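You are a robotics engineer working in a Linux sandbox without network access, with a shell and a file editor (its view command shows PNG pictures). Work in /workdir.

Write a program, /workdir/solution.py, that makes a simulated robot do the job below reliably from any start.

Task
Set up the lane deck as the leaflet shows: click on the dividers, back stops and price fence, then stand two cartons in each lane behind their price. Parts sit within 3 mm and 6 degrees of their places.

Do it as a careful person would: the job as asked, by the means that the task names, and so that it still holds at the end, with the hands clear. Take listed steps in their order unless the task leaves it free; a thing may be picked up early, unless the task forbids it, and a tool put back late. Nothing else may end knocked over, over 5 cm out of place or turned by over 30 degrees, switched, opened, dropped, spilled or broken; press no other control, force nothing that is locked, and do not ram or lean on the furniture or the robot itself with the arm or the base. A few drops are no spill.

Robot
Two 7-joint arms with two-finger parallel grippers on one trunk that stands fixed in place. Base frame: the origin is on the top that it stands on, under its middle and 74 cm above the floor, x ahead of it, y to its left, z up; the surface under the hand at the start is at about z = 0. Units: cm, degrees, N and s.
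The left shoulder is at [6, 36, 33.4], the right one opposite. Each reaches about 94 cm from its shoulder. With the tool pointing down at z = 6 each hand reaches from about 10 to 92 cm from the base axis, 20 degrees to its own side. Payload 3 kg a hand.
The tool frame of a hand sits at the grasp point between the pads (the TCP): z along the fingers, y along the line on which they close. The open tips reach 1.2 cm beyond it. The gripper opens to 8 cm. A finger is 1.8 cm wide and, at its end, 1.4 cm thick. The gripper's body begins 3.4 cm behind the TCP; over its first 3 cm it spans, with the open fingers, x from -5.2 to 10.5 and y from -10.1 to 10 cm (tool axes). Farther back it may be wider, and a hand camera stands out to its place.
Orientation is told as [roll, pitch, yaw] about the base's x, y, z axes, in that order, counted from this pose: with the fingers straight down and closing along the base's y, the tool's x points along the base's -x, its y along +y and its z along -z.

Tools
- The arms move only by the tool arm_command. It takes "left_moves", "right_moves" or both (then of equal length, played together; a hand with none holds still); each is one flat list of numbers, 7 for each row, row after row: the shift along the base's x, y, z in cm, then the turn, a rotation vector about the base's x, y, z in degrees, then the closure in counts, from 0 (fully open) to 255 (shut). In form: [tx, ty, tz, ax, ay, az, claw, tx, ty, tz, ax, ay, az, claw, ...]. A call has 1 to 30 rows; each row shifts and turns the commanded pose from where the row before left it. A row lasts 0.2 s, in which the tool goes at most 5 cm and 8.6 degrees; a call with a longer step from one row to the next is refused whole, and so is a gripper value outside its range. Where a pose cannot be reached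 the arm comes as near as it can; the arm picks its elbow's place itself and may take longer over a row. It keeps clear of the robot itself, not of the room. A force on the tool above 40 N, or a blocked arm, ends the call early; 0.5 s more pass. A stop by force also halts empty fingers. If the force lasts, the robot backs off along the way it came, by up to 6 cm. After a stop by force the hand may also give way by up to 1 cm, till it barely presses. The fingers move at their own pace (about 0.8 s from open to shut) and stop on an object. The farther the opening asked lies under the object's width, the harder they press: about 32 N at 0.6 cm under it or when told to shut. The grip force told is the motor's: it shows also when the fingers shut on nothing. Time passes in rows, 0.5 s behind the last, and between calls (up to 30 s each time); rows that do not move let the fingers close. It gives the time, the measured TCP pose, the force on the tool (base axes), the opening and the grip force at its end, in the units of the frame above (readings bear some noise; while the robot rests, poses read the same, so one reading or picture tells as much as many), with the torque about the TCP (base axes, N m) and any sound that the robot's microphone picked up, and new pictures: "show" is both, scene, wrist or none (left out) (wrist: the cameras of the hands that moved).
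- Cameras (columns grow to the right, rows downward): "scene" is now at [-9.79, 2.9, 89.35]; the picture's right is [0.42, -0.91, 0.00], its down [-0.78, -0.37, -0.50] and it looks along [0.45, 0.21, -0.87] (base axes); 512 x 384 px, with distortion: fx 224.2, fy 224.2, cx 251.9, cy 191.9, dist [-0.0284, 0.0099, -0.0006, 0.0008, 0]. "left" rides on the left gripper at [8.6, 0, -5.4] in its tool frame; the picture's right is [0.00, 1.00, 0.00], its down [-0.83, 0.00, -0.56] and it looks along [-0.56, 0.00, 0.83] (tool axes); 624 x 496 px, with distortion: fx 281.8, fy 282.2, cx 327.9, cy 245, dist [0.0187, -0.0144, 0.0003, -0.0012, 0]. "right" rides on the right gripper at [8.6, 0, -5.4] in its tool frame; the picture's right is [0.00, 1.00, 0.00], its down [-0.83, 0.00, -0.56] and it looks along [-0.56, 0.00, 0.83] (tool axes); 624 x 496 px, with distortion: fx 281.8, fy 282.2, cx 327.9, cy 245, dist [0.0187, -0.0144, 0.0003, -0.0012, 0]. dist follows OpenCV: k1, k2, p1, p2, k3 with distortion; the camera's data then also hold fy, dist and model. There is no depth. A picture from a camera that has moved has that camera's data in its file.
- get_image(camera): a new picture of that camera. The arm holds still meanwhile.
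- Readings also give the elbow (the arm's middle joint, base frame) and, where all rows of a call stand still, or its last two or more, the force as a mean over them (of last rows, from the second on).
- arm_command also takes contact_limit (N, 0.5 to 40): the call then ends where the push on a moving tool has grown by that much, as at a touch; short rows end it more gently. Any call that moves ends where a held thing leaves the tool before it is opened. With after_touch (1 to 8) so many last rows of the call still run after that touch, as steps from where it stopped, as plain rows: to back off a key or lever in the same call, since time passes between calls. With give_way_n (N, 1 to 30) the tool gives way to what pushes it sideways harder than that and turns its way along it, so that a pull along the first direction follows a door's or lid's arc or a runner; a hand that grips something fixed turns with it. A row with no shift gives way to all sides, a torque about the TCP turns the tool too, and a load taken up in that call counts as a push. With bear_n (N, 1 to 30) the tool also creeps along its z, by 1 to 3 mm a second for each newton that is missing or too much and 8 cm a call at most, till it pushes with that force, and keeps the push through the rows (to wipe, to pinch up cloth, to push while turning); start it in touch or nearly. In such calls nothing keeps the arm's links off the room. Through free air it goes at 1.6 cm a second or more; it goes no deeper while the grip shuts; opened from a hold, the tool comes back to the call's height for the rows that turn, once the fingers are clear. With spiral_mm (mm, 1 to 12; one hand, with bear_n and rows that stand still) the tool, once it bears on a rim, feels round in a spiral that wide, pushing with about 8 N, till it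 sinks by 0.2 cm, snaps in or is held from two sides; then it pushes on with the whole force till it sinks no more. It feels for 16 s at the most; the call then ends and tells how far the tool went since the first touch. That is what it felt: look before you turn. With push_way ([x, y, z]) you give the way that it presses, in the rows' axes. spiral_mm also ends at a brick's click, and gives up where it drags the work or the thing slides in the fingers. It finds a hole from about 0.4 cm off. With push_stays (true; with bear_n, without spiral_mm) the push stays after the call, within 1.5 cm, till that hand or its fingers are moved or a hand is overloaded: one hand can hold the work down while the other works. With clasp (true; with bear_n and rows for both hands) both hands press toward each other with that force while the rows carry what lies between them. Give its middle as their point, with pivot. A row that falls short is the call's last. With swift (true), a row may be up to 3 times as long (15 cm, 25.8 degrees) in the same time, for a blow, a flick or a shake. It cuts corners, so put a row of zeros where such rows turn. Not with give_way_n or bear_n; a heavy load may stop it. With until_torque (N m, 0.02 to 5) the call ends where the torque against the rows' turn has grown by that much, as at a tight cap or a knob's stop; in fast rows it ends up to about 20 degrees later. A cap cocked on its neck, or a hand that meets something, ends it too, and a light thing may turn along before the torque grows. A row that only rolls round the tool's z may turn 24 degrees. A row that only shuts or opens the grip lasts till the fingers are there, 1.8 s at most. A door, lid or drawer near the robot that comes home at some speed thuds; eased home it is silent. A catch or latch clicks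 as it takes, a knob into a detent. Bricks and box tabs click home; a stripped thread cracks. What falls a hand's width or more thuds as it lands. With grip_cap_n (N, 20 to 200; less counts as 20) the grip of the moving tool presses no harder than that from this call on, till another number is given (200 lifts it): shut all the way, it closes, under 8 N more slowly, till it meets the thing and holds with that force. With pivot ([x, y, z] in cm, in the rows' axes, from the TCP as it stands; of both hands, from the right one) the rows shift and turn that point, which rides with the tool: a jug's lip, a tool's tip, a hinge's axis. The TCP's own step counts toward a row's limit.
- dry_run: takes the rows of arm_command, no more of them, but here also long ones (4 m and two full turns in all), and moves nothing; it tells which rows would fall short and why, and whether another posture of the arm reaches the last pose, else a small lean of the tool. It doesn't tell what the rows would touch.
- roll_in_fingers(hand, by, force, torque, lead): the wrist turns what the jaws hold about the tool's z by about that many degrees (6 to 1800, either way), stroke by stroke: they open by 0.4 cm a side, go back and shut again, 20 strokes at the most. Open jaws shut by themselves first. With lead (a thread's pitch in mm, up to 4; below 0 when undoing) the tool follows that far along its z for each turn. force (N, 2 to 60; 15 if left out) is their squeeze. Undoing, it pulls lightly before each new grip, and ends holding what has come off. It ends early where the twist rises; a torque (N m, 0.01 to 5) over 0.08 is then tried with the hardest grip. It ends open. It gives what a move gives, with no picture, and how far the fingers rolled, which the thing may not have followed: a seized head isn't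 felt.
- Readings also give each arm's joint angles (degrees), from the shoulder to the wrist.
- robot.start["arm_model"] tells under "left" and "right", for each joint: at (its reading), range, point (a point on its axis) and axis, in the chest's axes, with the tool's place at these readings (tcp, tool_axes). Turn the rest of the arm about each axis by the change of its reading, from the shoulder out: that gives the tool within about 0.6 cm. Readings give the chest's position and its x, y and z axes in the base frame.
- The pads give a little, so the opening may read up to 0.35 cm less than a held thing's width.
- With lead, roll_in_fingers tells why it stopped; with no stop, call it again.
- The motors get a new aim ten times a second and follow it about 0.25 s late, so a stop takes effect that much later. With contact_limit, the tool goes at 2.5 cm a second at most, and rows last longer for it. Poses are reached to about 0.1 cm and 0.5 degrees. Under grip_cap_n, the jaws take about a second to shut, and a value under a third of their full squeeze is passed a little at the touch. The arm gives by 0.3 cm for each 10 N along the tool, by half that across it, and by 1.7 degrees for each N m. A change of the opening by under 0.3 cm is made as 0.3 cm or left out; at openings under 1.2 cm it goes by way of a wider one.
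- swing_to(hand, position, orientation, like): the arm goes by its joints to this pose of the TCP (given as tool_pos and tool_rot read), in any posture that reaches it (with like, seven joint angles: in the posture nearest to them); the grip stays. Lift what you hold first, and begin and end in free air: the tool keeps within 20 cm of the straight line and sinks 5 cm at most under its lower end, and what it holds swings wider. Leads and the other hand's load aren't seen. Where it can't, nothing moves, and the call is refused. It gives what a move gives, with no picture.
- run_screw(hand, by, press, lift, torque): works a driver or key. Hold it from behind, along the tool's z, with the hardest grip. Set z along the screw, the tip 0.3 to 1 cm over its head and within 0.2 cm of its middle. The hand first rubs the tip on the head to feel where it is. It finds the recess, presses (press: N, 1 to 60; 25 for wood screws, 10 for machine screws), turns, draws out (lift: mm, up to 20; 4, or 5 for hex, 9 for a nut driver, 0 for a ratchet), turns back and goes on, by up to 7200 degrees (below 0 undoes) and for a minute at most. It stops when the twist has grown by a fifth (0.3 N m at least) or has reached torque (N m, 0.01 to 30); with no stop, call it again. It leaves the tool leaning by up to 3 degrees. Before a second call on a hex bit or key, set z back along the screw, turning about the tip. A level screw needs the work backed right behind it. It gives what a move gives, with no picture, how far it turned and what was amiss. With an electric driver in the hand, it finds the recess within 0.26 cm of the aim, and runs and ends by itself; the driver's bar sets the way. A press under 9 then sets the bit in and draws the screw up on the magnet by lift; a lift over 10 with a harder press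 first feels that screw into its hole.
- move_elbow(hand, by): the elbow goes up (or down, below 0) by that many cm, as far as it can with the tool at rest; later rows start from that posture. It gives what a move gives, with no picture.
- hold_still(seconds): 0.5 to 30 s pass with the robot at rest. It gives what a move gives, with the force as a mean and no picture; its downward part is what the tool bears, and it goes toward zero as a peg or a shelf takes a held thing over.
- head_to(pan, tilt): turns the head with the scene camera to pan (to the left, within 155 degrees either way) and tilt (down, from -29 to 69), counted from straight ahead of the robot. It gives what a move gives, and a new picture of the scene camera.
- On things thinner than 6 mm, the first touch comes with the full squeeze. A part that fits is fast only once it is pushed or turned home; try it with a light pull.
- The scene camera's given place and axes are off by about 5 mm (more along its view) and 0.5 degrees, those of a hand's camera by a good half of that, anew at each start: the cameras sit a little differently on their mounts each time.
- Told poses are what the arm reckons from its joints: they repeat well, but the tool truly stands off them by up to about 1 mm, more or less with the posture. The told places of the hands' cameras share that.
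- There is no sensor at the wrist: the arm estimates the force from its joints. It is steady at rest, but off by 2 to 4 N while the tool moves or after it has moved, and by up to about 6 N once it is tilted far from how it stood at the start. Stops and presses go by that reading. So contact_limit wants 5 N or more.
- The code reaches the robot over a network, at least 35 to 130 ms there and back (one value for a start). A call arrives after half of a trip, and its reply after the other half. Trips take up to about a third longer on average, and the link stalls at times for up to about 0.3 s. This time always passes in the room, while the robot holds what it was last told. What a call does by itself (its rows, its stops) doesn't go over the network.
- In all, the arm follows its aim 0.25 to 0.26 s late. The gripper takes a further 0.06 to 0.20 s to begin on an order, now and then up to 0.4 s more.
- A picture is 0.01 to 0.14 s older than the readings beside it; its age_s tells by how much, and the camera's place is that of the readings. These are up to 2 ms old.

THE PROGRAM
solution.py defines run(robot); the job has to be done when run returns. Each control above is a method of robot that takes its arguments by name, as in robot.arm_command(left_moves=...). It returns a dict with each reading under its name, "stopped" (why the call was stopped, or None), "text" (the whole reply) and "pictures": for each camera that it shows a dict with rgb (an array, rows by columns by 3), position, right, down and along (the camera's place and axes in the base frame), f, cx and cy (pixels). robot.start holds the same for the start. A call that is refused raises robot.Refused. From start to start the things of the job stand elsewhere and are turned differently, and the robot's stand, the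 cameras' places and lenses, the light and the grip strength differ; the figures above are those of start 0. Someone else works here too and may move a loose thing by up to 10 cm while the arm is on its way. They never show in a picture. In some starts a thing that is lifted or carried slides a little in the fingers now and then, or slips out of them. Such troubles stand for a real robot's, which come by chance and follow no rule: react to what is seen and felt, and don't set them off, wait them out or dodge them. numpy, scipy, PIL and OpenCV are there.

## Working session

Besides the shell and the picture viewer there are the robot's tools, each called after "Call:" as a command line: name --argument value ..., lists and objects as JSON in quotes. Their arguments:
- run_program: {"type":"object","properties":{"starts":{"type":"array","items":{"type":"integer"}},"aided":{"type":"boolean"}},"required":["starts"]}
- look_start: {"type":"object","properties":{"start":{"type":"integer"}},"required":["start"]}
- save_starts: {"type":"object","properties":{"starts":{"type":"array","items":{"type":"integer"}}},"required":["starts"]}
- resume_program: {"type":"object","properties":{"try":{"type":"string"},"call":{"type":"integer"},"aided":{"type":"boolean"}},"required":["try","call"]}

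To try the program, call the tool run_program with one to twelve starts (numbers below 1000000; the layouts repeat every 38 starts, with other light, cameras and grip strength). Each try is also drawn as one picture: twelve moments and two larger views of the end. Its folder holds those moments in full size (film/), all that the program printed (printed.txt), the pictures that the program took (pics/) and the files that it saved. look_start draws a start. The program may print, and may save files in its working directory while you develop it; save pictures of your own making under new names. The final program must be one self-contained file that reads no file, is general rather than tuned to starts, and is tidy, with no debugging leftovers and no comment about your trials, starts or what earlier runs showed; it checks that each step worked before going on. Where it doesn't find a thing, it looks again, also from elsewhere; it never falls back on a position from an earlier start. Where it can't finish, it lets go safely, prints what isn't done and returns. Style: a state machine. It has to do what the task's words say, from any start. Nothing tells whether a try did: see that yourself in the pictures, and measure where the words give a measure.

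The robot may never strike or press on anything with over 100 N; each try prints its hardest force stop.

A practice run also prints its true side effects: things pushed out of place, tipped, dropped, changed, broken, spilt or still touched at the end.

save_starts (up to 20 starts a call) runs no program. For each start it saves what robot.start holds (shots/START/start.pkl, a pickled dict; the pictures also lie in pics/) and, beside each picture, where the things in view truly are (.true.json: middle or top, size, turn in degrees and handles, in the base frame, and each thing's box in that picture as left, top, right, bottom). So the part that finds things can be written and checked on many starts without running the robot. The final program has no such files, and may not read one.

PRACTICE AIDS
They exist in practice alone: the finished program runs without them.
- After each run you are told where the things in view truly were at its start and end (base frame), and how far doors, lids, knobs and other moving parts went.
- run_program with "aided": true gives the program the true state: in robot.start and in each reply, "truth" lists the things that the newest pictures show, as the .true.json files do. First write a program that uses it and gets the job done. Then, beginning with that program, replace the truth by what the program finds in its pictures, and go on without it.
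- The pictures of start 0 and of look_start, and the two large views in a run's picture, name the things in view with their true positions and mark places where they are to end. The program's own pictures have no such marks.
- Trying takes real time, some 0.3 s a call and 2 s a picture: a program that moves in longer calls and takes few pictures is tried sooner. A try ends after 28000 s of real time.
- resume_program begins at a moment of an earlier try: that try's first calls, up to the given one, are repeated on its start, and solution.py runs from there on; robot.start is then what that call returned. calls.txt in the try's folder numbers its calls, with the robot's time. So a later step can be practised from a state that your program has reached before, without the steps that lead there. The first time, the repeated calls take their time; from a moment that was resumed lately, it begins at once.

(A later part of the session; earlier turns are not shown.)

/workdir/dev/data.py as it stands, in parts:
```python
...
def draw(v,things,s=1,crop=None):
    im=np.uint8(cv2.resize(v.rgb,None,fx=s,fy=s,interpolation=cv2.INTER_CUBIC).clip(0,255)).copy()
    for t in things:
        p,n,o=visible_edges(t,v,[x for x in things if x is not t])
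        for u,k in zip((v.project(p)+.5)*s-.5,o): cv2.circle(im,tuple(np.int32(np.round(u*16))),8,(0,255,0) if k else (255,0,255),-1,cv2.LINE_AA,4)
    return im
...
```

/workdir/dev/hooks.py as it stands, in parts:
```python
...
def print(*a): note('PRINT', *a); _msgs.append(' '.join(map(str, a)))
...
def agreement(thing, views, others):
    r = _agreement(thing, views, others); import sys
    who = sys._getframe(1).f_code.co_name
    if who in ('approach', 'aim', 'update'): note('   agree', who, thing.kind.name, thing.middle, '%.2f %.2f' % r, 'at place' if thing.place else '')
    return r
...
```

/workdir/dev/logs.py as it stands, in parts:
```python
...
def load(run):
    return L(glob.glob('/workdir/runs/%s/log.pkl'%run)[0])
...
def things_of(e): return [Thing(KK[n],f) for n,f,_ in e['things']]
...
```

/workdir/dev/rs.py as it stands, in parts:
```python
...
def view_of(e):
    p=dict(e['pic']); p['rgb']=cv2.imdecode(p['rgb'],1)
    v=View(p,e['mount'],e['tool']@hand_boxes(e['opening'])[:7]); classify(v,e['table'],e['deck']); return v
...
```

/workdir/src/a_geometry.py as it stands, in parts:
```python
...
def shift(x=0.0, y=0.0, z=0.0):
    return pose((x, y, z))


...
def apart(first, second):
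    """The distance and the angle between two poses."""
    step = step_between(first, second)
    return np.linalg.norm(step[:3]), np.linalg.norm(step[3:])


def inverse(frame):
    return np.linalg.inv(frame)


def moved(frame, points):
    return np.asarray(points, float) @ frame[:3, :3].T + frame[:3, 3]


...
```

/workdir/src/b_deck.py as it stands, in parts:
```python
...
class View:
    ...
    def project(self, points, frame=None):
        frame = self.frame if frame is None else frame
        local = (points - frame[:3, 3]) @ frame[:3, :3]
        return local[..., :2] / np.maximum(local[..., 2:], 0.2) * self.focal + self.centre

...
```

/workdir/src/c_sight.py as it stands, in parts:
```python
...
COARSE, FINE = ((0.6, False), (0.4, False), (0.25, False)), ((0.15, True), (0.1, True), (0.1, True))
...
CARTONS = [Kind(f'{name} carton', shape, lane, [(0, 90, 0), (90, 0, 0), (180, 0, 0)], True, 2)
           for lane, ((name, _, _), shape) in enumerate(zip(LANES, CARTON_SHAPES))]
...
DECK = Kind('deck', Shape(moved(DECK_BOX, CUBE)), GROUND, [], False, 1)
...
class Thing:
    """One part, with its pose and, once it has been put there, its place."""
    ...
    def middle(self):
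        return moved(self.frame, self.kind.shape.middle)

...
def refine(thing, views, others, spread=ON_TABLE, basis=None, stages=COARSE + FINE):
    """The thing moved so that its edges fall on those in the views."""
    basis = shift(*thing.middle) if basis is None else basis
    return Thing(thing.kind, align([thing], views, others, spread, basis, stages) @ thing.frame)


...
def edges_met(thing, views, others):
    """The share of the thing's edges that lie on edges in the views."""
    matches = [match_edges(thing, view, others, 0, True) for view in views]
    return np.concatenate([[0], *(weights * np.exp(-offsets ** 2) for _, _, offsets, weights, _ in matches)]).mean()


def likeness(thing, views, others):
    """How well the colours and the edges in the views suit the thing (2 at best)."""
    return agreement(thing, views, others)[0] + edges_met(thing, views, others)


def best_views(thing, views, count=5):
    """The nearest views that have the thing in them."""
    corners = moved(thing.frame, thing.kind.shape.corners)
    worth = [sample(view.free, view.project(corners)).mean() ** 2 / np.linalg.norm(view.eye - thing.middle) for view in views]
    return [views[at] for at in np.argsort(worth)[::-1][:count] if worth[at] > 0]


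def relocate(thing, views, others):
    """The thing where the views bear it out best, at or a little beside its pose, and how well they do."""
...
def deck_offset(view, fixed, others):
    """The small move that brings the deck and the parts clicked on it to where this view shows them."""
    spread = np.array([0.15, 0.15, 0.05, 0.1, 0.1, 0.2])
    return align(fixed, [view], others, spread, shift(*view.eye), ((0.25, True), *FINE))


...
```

```bash
cd /workdir && cat > tmp/q41.py <<'EOF'
from dev.logs import *
np.set_printoptions(suppress=True,linewidth=220,precision=2)
Lg=load('031_start35'); ims=[]
for i in (82,88,94,83,84,85):
    e=Lg[i]; v=view_of(e); T=things_of(e)
    if i==82:
        k=e['move'][0]; T[k]=Thing(T[k].kind,e['tool']@inverse(e['move'][1]))
    show=[t for t in T if t.kind in CARTONS]
    im=draw(v,show,1,[t for t in T if t not in show]); ims.append(im)
    if i in (88,94):
        t=T[e['move'][0]]; O=[o for o in T if o is not t]; s,sc=relocate(t,[v],O); print(i,t.middle,agreement(t,[v],O),s.middle,sc,agreement(s,[v],O),edges_met(s,[v],O))
cv2.imwrite('tmp/a.png',np.vstack([np.hstack(ims[:3]),np.hstack(ims[3:])])[...,::-1])
EOF
python3 -m tmp.q41; python3 -m tmp.q29
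```

```text
88 [28.17 32.63  5.65] (np.float64(0.4021878855152449), np.float64(1.0)) [30.12 32.62  5.65] 0.6513381644031628 (np.float64(0.6513381644031628), np.float64(1.0)) 0.47423614848231377
94 [28.52 32.63  5.65] (np.float64(0.4336155460360092), np.float64(1.0)) [30.38 32.64  5.65] 0.6763294312833046 (np.float64(0.6763294312833046), np.float64(1.0)) 0.4624716129305848
318
x closing axis 16 | full 0.038±0.078 max 0.20 | deck only 0.043±0.136 max 0.33 | none 0.049±0.106 max 0.27 | slide only 0.044±0.091 max 0.21 | half 0.043±0.079 max 0.19 | s 0.005±0.126 max 0.23 do -0.006±0.061 max 0.11
x across 302 | full 0.003±0.080 max 0.40 | deck only -0.003±0.100 max 0.34 | none 0.005±0.106 max 0.31 | slide only 0.012±0.093 max 0.43 | half 0.004±0.084 max 0.33 | s -0.007±0.071 max 0.27 do -0.009±0.054 max 0.16
y closing axis 302 | full 0.008±0.065 max 0.25 | deck only -0.004±0.113 max 0.34 | none 0.003±0.086 max 0.26 | slide only 0.015±0.092 max 0.24 | half 0.006±0.067 max 0.21 | s -0.012±0.102 max 0.31 do -0.007±0.068 max 0.20
y across 16 | full 0.019±0.098 max 0.15 | deck only 0.040±0.099 max 0.20 | none 0.028±0.096 max 0.20 | slide only 0.007±0.105 max 0.24 | half 0.023±0.089 max 0.17 | s 0.021±0.057 max 0.15 do 0.012±0.067 max 0.16
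('023_start18', 'rose', 1) [-0.2   0.15  0.18  0.04  0.02  0.03 -0.06  0.02  0.  ] 177
('023_start4', 'air ', 0) [ 0.2   0.15 -0.12 -0.04  0.01 -0.09 -0.   -0.08  0.  ] 62
('025_start18', 'moth', 1) [-0.2   0.05  0.05  0.04  0.05  0.01 -0.04  0.01  0.  ] 79
('025_start3', 'air ', 1) [-0.2  -0.05  0.07 -0.03  0.06 -0.   -0.08 -0.02  0.  ] 84
('026_start8', 'air ', 1) [-0.    0.25 -0.04 -0.27 -0.02  0.03 -0.05 -0.08  0.  ] 89
('026_start8', 'air ', 1) [ 0.2  -0.05 -0.16 -0.26 -0.06 -0.16 -0.05 -0.07  0.  ] 108
('028_start8', 'moth', 1) [ 0.    0.25  0.14 -0.25 -0.1   0.03 -0.07 -0.08  0.  ] 77
('029_start19', 'air ', 1) [ 0.2  -0.05 -0.06 -0.01  0.11  0.   -0.05  0.06  0.  ] 62
('029_start19', 'rose', 1) [ 0.2   0.05  0.    0.08  0.    0.02 -0.03  0.07  0.  ] 75
('029_start23', 'moth', 1) [ 0.2   0.05 -0.09  0.09  0.05  0.05  0.07  0.03  0.  ] 81
('029_start23', 'rose', 1) [ 0.1  -0.25 -0.02  0.25  0.03 -0.08  0.09  0.03  0.  ] 85
('030_start27', 'rose', 1) [-0.2   0.05  0.11  0.14  0.11  0.11  0.06 -0.02  0.  ] 66
('030_start27', 'flus', 1) [ 0.2   0.05 -0.02 -0.01 -0.05  0.02  0.12 -0.03  0.  ] 71
('031_start35', 'moth', 1) [ 0.2   0.15 -0.03  0.08  0.08 -0.03 -0.14  0.08  0.  ] 72
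('031_start35', 'air ', 1) [ 0.4  -0.05 -0.17  0.02 -0.03 -0.01 -0.07  0.08  0.  ] 80
('031_start35', 'rose', 1) [ 0.3   0.05  0.01 -0.07  0.01 -0.07 -0.03  0.08  0.  ] 82
```

View /workdir/tmp/a.png

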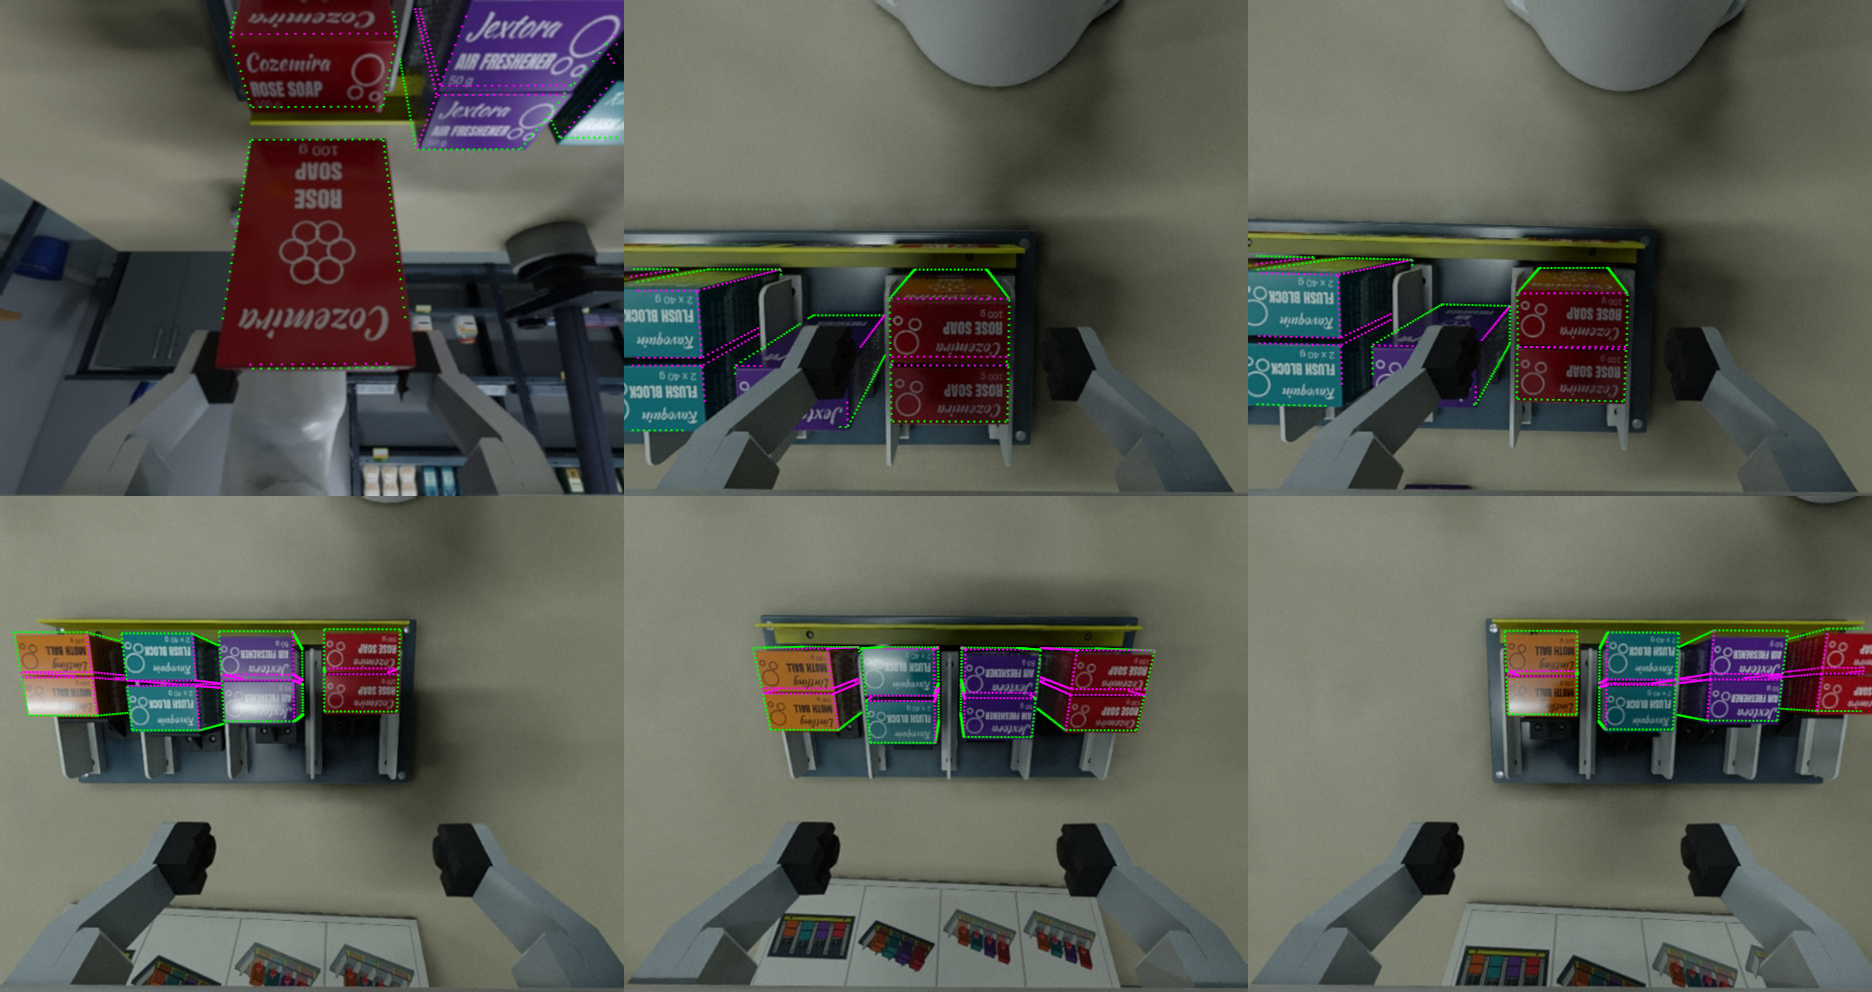

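```bash
cd /workdir && cat > tmp/q42.py <<'EOF'
import sys,glob,os,re,pickle
from dev.logs import *
np.set_printoptions(suppress=True,linewidth=220,precision=2)
rows=[]
runs=[d for d in sorted(glob.glob('/workdir/runs/0[23][0-9]_start*')) if os.path.exists(d+'/log.pkl') and d>='/workdir/runs/026']
part=int(sys.argv[1])
for d in runs[part::2]:
    Lg=L(d+'/log.pkl')
    dk=Lg[-1]['deck']; true=np.array([round(dk[0,3]-.4)+.4,round(dk[1,3])])
    ins=[i for i,e in enumerate(Lg) if e['name']=='inspect']
    groups=[[i for i in ins if a<=i<a+3] for a in ins if a-1 not in ins]
    for g in groups[-2:]:
        e=Lg[g[-1]]; T=things_of(e); pl=[p for _,_,p in e['things']]
        if not any(t.kind in CARTONS and p for t,p in zip(T,pl)): continue
        V=[view_of(Lg[i]) for i in g]
        fixed=[t for t,p in zip(T,pl) if t.kind is DECK or p and t.kind not in CARTONS]
        V2=[view_of(Lg[i]) for i in g]
        for v in V2: v.frame=inverse(deck_offset(v,fixed,[t for t in T if t not in fixed]))@v.frame
        TR=[o for i in g for o in (Lg[i].get('truth') or [])]
        for t,p in zip(T,pl):
            if not(t.kind in CARTONS and p): continue
            o=[o for o in TR if o['name']==t.kind.name and np.linalg.norm(np.array(o['centre'])-t.middle)<1]
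            if not o: continue
            tr=np.array(o[0]['centre'][:2])-true; want=moved(inverse(dk),t.middle)[:2]
            O=[x for x in T if x is not t]; res=[]
            for W in (V,V2):
                W=best_views(t,W)
                fits=[refine(Thing(t.kind,t.frame@shift(a)),W,O,stages=COARSE[1:]+FINE) for a in (0,.45,-.45)]
                sc=[likeness(f,W,O) for f in fits]; f=fits[np.argmax(sc)]
                f2=refine(t,W,O,stages=((0.3,True),)+FINE)
                res+=[*(moved(inverse(dk),f.middle)[:2]-tr),*(moved(inverse(dk),f2.middle)[:2]-tr),max(sc)]
            rows.append((os.path.basename(d),g[0],p,*(tr-want),*res))
pickle.dump(rows,open('tmp/q42_%d.pkl'%part,'wb'))
EOF
(python3 -m tmp.q42 0 & python3 -m tmp.q42 1; wait); cat > tmp/q43.py <<'EOF'
import pickle,numpy as np
np.set_printoptions(suppress=True,linewidth=220,precision=2)
R=sum([pickle.load(open('tmp/q42_%d.pkl'%i,'rb')) for i in (0,1)],[])
A=np.array([r[3:] for r in R]); print(len(A))
for name in ('rear','front'):
    k=np.array([r[2].startswith(name) for r in R]); print(name,k.sum()); print(' mean',A[k].mean(0)); print(' std ',A[k].std(0)); print(' max ',np.abs(A[k]).max(0), A[k,6].min())
for r,a in zip(R,A):
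    if np.abs(a[[0,1,2,3,7,8]]).max()>.22: print(r[:3],a)
EOF
python3 -m tmp.q43
```

```text
316
rear 212
 mean [-0.    0.01 -0.02 -0.01 -0.02 -0.01  1.4  -0.   -0.01 -0.01 -0.01  1.41]
 std  [0.07 0.06 0.04 0.07 0.04 0.07 0.1  0.04 0.06 0.04 0.06 0.1 ]
 max  [0.2  0.25 0.13 0.18 0.13 0.18 1.63 0.1  0.17 0.11 0.17 1.67] 1.102458637408665
front 104
 mean [ 0.02  0.01  0.01 -0.01 -0.02 -0.01  1.33  0.02 -0.01  0.   -0.01  1.34]
 std  [0.09 0.07 0.06 0.06 0.08 0.07 0.11 0.06 0.06 0.08 0.06 0.11]
 max  [0.4  0.25 0.46 0.16 0.54 0.17 1.65 0.45 0.13 0.58 0.13 1.61] 1.1300080658621046
('026_start8', 92, 'rear air freshener carton') [-0.    0.25  0.09  0.03  0.09 -0.05  1.16  0.09 -0.01  0.09 -0.04  1.14]
('028_start15', 113, 'front flush block carton') [-0.1   0.05  0.46 -0.    0.03 -0.    1.16  0.45 -0.01  0.05 -0.01  1.16]
('028_start8', 88, 'front moth ball carton') [0.   0.25 0.03 0.06 0.01 0.06 1.44 0.08 0.04 0.06 0.04 1.47]
('029_start23', 86, 'front rose soap carton') [ 0.1  -0.25  0.1  -0.07  0.07  0.16  1.3   0.07 -0.07  0.07 -0.06  1.36]
('031_start35', 83, 'front rose soap carton') [ 0.3   0.05  0.03 -0.07 -0.36 -0.11  1.47 -0.   -0.08 -0.34 -0.11  1.52]
('031_start35', 83, 'front air freshener carton') [ 0.4  -0.05  0.04 -0.07 -0.54 -0.06  1.36 -0.01 -0.07 -0.58 -0.06  1.4 ]
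```

```bash
cd /workdir && sed -n 128,175p runs/031_start12/notes.txt | grep -v "agree" | cut -c1-230; echo ...;  sed -n 376,400p runs/031_start12/notes.txt | grep -v "agree" | cut -c1-260
```

```text
  #113 arm_c left rows=2 t=180.4 [33.35, 5.64, 6.0] [0.2, 15.4, 0.6] F [1.0, -1.1, 0.7] w 0.24 e 61.31 q [13, 18, 30, 146, 3, 30, 40]
  #114 arm_c left rows=4 t=181.8 [33.36, 5.64, 5.26] [-0.2, 15.1, -0.1] F [-0.1, -1.1, 0.5] w 0.24 e 60.9 q [14, 19, 29, 146, 2, 28, 40]
  #115 arm_c left rows=4 t=183.1 [33.39, 5.61, 5.07] [-0.1, 15.1, 0.0] F [-1.3, 1.3, 12.7] w 0.24 e 60.79 q [14, 19, 29, 146, 2, 28, 40]
  #116 arm_c left rows=2 t=184.1 [33.4, 5.67, 4.97] [-0.2, 15.1, 0.0] F [-3.0, 3.6, 16.2] w 0.24 e 60.8 q [14, 20, 29, 146, 2, 28, 40] HEARD snap
  #117 arm_c left rows=1 t=184.9 [33.39, 5.67, 4.98] [-0.2, 15.1, 0.0] F [1.7, 0.4, -0.1] w 0.24 e 60.8 q [14, 20, 29, 146, 2, 27, 40]
STATE release 
  #118 arm_c left rows=1 t=185.8 [33.3, 5.61, 4.98] [-0.2, 15.1, -0.5] F [0.4, -0.8, 0.8] w 1.45 e 60.82 q [14, 20, 29, 146, 2, 28, 40] HEARD pop
  #119 arm_c left rows=4 t=187.2 [33.28, 5.66, 9.97] [-0.3, 15.0, -0.5] F [-0.1, 1.8, -0.1] w 1.45 e 63.29 q [11, 10, 33, 148, 9, 35, 36] HEARD snap
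STATE choose 2
STATE inspect 
  #121 arm_c left rows=9 t=190.6 [37.02, 29.93, 22.54] [0.2, 25.0, 0.3] F [-0.1, 0.8, -0.8] w 8.01 e 66.01 q [-6, -17, 15, 151, 8, 71, 4]
  #122 picture 30 left
  #124 arm_c left rows=3 t=192.1 [33.13, 20.93, 23.08] [0.4, 14.9, 0.5] F [0.1, -1.6, 0.3] w 8.01 e 64.8 q [2, -28, 24, 158, 19, 63, 12]
  #125 picture 31 left
  #127 arm_c left rows=3 t=194.5 [36.92, 12.1, 22.56] [-0.4, 25.2, -0.1] F [1.8, 1.0, -0.9] w 8.01 e 65.59 q [3, -7, 29, 140, 17, 69, 21]
  #128 picture 32 left
STATE choose 3
STATE secure 
  #130 arm_c left rows=25 t=201.9 [33.44, 5.54, 11.99] [0.0, 0.0, 179.5] F [-1.2, 0.6, 1.8] w 0.0 e 64.7 q [18, 2, 30, 154, -3, 23, -130]
  #131 arm_c left rows=2 t=204.1 [33.56, 5.53, 10.02] [-0.1, 0.0, -179.7] F [-1.0, -0.5, -0.1] w 0.0 e 63.91 q [18, 7, 28, 154, -9, 20, -125]
  #132 arm_c left rows=7 t=206.0 [33.34, 5.62, 6.89] [-0.1, 0.0, -179.7] F [-1.8, -0.8, -1.1] w 0.0 e 62.49 q [21, 13, 23, 153, -19, 16, -118]
  #133 arm_c left rows=4 t=207.4 [33.38, 5.59, 6.59] [-0.1, 0.0, -179.8] F [-3.3, 2.0, 7.9] w 0.0 e 62.3 q [22, 14, 22, 153, -20, 15, -117]
  #134 arm_c left rows=1 t=208.2 [33.37, 5.59, 6.6] [-0.1, 0.0, -179.7] F [-1.7, -0.7, -0.9] w 0.0 e 62.3 q [22, 14, 22, 153, -20, 15, -117]
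  #135 arm_c left rows=1 t=209.0 [33.37, 5.59, 6.6] [-0.1, 0.0, -179.7] F [-1.5, -0.8, -0.9] w 0.0 e 62.3 q [22, 14, 22, 153, -20, 15, -117]
  #136 arm_c left rows=4 t=210.3 [33.35, 5.64, 11.59] [0.0, 0.0, -179.7] F [1.2, -1.5, 0.1] w 0.0 e 64.61 q [16, 3, 31, 155, -4, 23, -129]
PRINT the divider 5 was pressed again
STATE choose 4
  PLAN Move left divider [28.4  56.65  2.  ] -> divider 4 [33.41 13.29  1.4 ] grip [0.  0.  3.1] 0.3 z [-0.26  0.   -0.97] cost 3.6 cpu 6.4
STATE approach 
  #139 arm_c left rows=25 t=222.5 [28.32, 56.63, 8.06] [-0.1, 15.1, -2.3] F [1.0, -1.8, -0.4] w 2.01 e 65.0 q [-34, 0, -8, 165, -22, 28, -23]
...
  #243 arm_c left rows=1 t=371.1 [46.97, 60.77, 5.03] [-0.1, 15.0, -79.0] F [0.0, -0.5, 0.8] w 0.34 e 59.01 q [-57, 24, 24, 137, -62, 27, -58]
STATE carry 
  #244 arm_c left rows=22 t=376.3 [33.87, 24.94, 8.72] [0.1, 15.2, -89.3] F [1.8, -2.7, 0.9] w 0.34 e 65.21 q [-37, -8, 65, 169, -18, 22, -46]
STATE aim 
  #245 picture 49 left
    TRUTH aim back stop off(tool) [ 0.11 -0.01  0.02] tilt 0 yaw -89.0 mine -89.7 
  AIM back stop slide [ 0.11 -0.04  0.03  0.    0.01 -0.02] deck [-0.03 -0.02 -0.01  0.01 -0.02  0.19]
STATE click 
  #246 arm_c left rows=3 t=378.0 [33.95, 24.87, 7.45] [0.1, 15.1, -89.3] F [1.4, -1.0, 1.5] w 0.34 e 64.91 q [-50, 2, 71, 166, -40, 24, -30]
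  #247 arm_c left rows=4 t=379.7 [33.95, 24.8, 6.71] [0.1, 15.1, -89.3] F [0.7, -0.7, 0.5] w 0.34 e 64.41 q [-43, 6, 62, 165, -50, 26, -22]
  #248 arm_c left rows=4 t=380.8 [33.99, 24.71, 6.58] [0.0, 15.3, -89.3] F [-1.0, 0.6, 1.0] w 0.34 e 64.3 q [-43, 7, 62, 164, -51, 27, -21] STOPPED stopped in row 3 (left hand): the force on the tool passed its limit at 40 N (the readings are from after the st
    TEXT left joints allow a turn about the tool's z of: [40.0, -140.0] | stops so far: 1, the hardest at 40 N | stopped in row 3 (left hand): the force on the tool passed its limit at 40 N (the readings are from after the stop); the commanded pose is now the 
  #249 arm_c left rows=1 t=381.6 [33.99, 24.71, 6.53] [0.0, 15.2, -89.3] F [-2.3, 1.3, 9.1] w 0.34 e 64.29 q [-43, 7, 61, 164, -52, 27, -21]
  #250 arm_c left rows=1 t=382.6 [33.99, 24.71, 6.54] [0.0, 15.2, -89.3] F [0.0, -0.3, 0.1] w 1.45 e 64.29 q [-43, 7, 61, 164, -52, 27, -21]
  #251 arm_c left rows=2 t=383.6 [34.03, 24.92, 6.64] [0.0, 15.3, -89.8] F [-0.3, 0.1, 0.5] w 1.45 e 64.4 q [-43, 6, 62, 165, -51, 26, -22]
  #252 arm_c left rows=1 t=384.5 [34.01, 24.92, 6.63] [0.2, 14.8, -89.7] F [-0.3, 0.3, 0.5] w 0.34 e 64.4 q [-43, 6, 62, 165, -51, 26, -22]
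  #253 arm_c left rows=4 t=385.9 [33.95, 24.92, 6.49] [0.3, 14.8, -89.8] F [-9.0, 8.2, 36.2] w 0.34 e 64.29 q [-43, 7, 61, 165, -53, 26, -21] HEARD snap
  #254 arm_c left rows=1 t=386.6 [33.95, 24.92, 6.49] [0.2, 14.9, -89.8] F [-2.7, 4.7, 6.4] w 0.34 e 64.29 q [-43, 7, 61, 165, -52, 26, -22]
STATE release 
  #255 arm_c left rows=1 t=387.6 [34.0, 24.82, 6.48] [0.1, 14.8, -89.8] F [-0.2, 1.0, 2.3] w 1.45 e 64.3 q [-43, 7, 61, 165, -52, 26, -22]
  #256 arm_c left rows=4 t=389.0 [34.02, 24.88, 11.45] [-0.1, 14.9, -89.8] F [0.1, -1.4, 0.4] w 1.45 e 65.09 q [-22, -16, 54, 170, 0, 28, -59]
STATE choose 12
  PLAN Move left back stop [38.92 62.29  2.8 ] -> back stop 1 [34.29 32.55  1.4 ] grip [-1.1  0.   5. ] 0.4 z [ 0.    0.5  -0.87] cost 6.2 cpu 1.4
STATE approach 
  #259 arm_c left rows=12 t=394.2 [37.78, 62.5, 9.93] [0.1, 29.7, -100.3] F [-0.6, -1.6, 0.8] w 2.04 e 63.81 q [-47, 7, 4, 152, -101, 18, -46]
```

```bash
cd /workdir && cat > tmp/q44.py <<'EOF'
from dev.logs import *
np.set_printoptions(suppress=True,linewidth=220,precision=2)
ims=[]
for run,g,name in (('028_start15',113,'front flush block carton'),('031_start35',83,'front rose soap carton'),('031_start35',83,'front air freshener carton')):
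    Lg=load(run); e=Lg[g+2]; T=things_of(e); t=[t for t,x in zip(T,e['things']) if x[2]==name][0]; O=[o for o in T if o is not t]
    V=[view_of(Lg[i]) for i in range(g,g+3)]
    for a in (0,.22,-.22,.45,-.45):
        f=refine(Thing(t.kind,t.frame@shift(a)),V,O,stages=COARSE[1:]+FINE); f2=refine(Thing(t.kind,t.frame@shift(a)),V,O,stages=FINE)
        print(name,a,f.middle-t.middle,'%.2f %.2f'%(agreement(f,V,O)[0],edges_met(f,V,O)),'| fine',f2.middle-t.middle,'%.2f %.2f'%(agreement(f2,V,O)[0],edges_met(f2,V,O)))
    if run[2]=='8':
        for v in V:
            c=np.int32(v.project(t.middle[None]+(0,0,3))[0]); im=draw(v,[t],4,O); ims.append(im[4*c[1]-220:4*c[1]+220,4*c[0]-260:4*c[0]+260])
cv2.imwrite('tmp/a.png',np.hstack(ims)[...,::-1])
EOF
python3 -m tmp.q44
```

```text
front flush block carton 0 [-0.11  0.06  0.  ] 0.68 0.41 | fine [-0.05  0.05  0.  ] 0.70 0.42
front flush block carton 0.22 [-0.11  0.06  0.  ] 0.68 0.40 | fine [ 0.36  0.05 -0.  ] 0.62 0.54
front flush block carton -0.22 [-0.13  0.06  0.  ] 0.67 0.40 | fine [-0.22  0.07  0.  ] 0.61 0.49
front flush block carton 0.45 [ 0.36  0.05 -0.  ] 0.62 0.54 | fine [ 0.36  0.05 -0.  ] 0.62 0.55
front flush block carton -0.45 [-0.14  0.06  0.  ] 0.67 0.40 | fine [-0.3   0.06 -0.  ] 0.55 0.47
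front rose soap carton 0 [ 0.33 -0.02  0.  ] 0.85 0.62 | fine [-0.05 -0.05  0.  ] 0.47 0.38
front rose soap carton 0.22 [ 0.32 -0.02 -0.  ] 0.85 0.63 | fine [-0.2  -0.05  0.  ] 0.48 0.54
front rose soap carton -0.22 [ 0.32 -0.02  0.  ] 0.85 0.62 | fine [ 0.32 -0.02 -0.  ] 0.85 0.63
front rose soap carton 0.45 [ 0.24 -0.02 -0.  ] 0.78 0.48 | fine [-0.31 -0.06  0.  ] 0.47 0.39
front rose soap carton -0.45 [ 0.33 -0.02 -0.  ] 0.85 0.61 | fine [ 0.33 -0.02 -0.  ] 0.85 0.61
front air freshener carton 0 [ 0.44 -0.13  0.  ] 0.83 0.53 | fine [-0.12 -0.09  0.  ] 0.50 0.39
front air freshener carton 0.22 [ 0.46 -0.12  0.  ] 0.84 0.49 | fine [ 0.39 -0.08  0.  ] 0.78 0.55
front air freshener carton -0.22 [-0.06 -0.1   0.  ] 0.49 0.41 | fine [-0.22 -0.08 -0.  ] 0.51 0.42
front air freshener carton 0.45 [ 0.47 -0.12  0.  ] 0.84 0.49 | fine [ 0.4  -0.12  0.  ] 0.80 0.56
front air freshener carton -0.45 [-0.35 -0.11  0.  ] 0.47 0.34 | fine [-0.43 -0.08  0.  ] 0.45 0.31
```

```bash
cd /workdir && cat > tmp/q42.py <<'EOF'
import sys,glob,os,re,pickle
from dev.logs import *
rows=[]
runs=[d for d in sorted(glob.glob('/workdir/runs/0[23][0-9]_start*')) if os.path.exists(d+'/log.pkl') and d>='/workdir/runs/025']
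part=int(sys.argv[1])
for d in runs[part::2]:
    Lg=L(d+'/log.pkl')
    dk=Lg[-1]['deck']; true=np.array([round(dk[0,3]-.4)+.4,round(dk[1,3])])
    ins=[i for i,e in enumerate(Lg) if e['name']=='inspect']
    groups=[[i for i in ins if a<=i<a+3] for a in ins if a-1 not in ins]
    for g in groups[-2:]:
        e=Lg[g[-1]]; T=things_of(e); pl=[p for _,_,p in e['things']]
        if not any(t.kind in CARTONS and p for t,p in zip(T,pl)): continue
        V=[view_of(Lg[i]) for i in g]
        TR=[o for i in g for o in (Lg[i].get('truth') or [])]
        for t,p in zip(T,pl):
            if not(t.kind in CARTONS and p): continue
            o=[o for o in TR if o['name']==t.kind.name and np.linalg.norm(np.array(o['centre'])-t.middle)<1]
            if not o: continue
            tr=np.array(o[0]['centre'][:2])-true; want=moved(inverse(dk),t.middle)[:2]
            O=[x for x in T if x is not t]; W=best_views(t,V)
            fits=[refine(Thing(t.kind,shift(a)@t.frame),W,O,stages=COARSE[1:]+FINE) for a in (-.85,-.43,0,.43,.85)]
            rows.append((os.path.basename(d),g[0],p,tr-want,np.array([[*(moved(inverse(dk),f.middle)[:2]-tr),agreement(f,W,O)[0],edges_met(f,W,O),min(apart(f.frame,t.frame)[1],99)] for f in fits])))
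pickle.dump(rows,open('tmp/q42_%d.pkl'%part,'wb'))
EOF
(python3 -m tmp.q42 0 & python3 -m tmp.q42 1; wait); cat > tmp/q43.py <<'EOF'
import pickle,numpy as np
np.set_printoptions(suppress=True,linewidth=220,precision=2)
R=sum([pickle.load(open('tmp/q42_%d.pkl'%i,'rb')) for i in (0,1)],[])
F=np.array([r[4] for r in R]); print(len(F))
for w in (0,.2,.35,.5,1,2):
    out=[]
    for sl in (slice(1,4),slice(0,3),slice(2,5)):
        G=F[:,sl]; b=G[np.arange(len(G)),(G[...,2]+w*G[...,3]).argmax(1)]
        out.append('sd %.3f >.15: %d >.25: %d minscore %.2f maxang %.1f'%(b[:,0].std(),(np.abs(b[:,0])>.15).sum(),(np.abs(b[:,0])>.25).sum(),(b[:,2]+w*b[:,3]).min(),b[:,4].max()))
    print(w,out)
G=F[:,1:4]; b=G[np.arange(len(G)),(G[...,2]+.35*G[...,3]).argmax(1)]; est=b[:,:2]+np.array([r[3] for r in R])
print(np.sort(np.linalg.norm(est,axis=1))[-25:])
EOF
python3 -m tmp.q43
```

```text
388
0 ['sd 0.048 >.15: 2 >.25: 2 minscore 0.42 maxang 4.1', 'sd 0.072 >.15: 1 >.25: 1 minscore 0.47 maxang 2.9', 'sd 0.049 >.15: 3 >.25: 2 minscore 0.42 maxang 4.1']
0.2 ['sd 0.044 >.15: 0 >.25: 0 minscore 0.56 maxang 3.0', 'sd 0.072 >.15: 1 >.25: 1 minscore 0.56 maxang 2.9', 'sd 0.044 >.15: 0 >.25: 0 minscore 0.56 maxang 3.0']
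0.35 ['sd 0.044 >.15: 0 >.25: 0 minscore 0.66 maxang 2.7', 'sd 0.044 >.15: 0 >.25: 0 minscore 0.66 maxang 2.9', 'sd 0.044 >.15: 0 >.25: 0 minscore 0.66 maxang 2.7']
0.5 ['sd 0.050 >.15: 1 >.25: 1 minscore 0.76 maxang 2.9', 'sd 0.044 >.15: 0 >.25: 0 minscore 0.76 maxang 2.9', 'sd 0.050 >.15: 1 >.25: 1 minscore 0.76 maxang 2.9']
1 ['sd 0.050 >.15: 1 >.25: 1 minscore 1.10 maxang 2.9', 'sd 0.044 >.15: 0 >.25: 0 minscore 1.08 maxang 2.9', 'sd 0.050 >.15: 1 >.25: 1 minscore 1.10 maxang 2.9']
2 ['sd 0.058 >.15: 2 >.25: 2 minscore 1.58 maxang 3.3', 'sd 0.044 >.15: 0 >.25: 0 minscore 1.49 maxang 2.9', 'sd 0.058 >.15: 2 >.25: 2 minscore 1.58 maxang 3.3']
[0.18 0.18 0.18 0.18 0.18 0.19 0.19 0.19 0.19 0.19 0.2  0.2  0.2  0.2  0.21 0.21 0.21 0.21 0.22 0.29 0.3  0.31 0.33 0.38 0.49]
```

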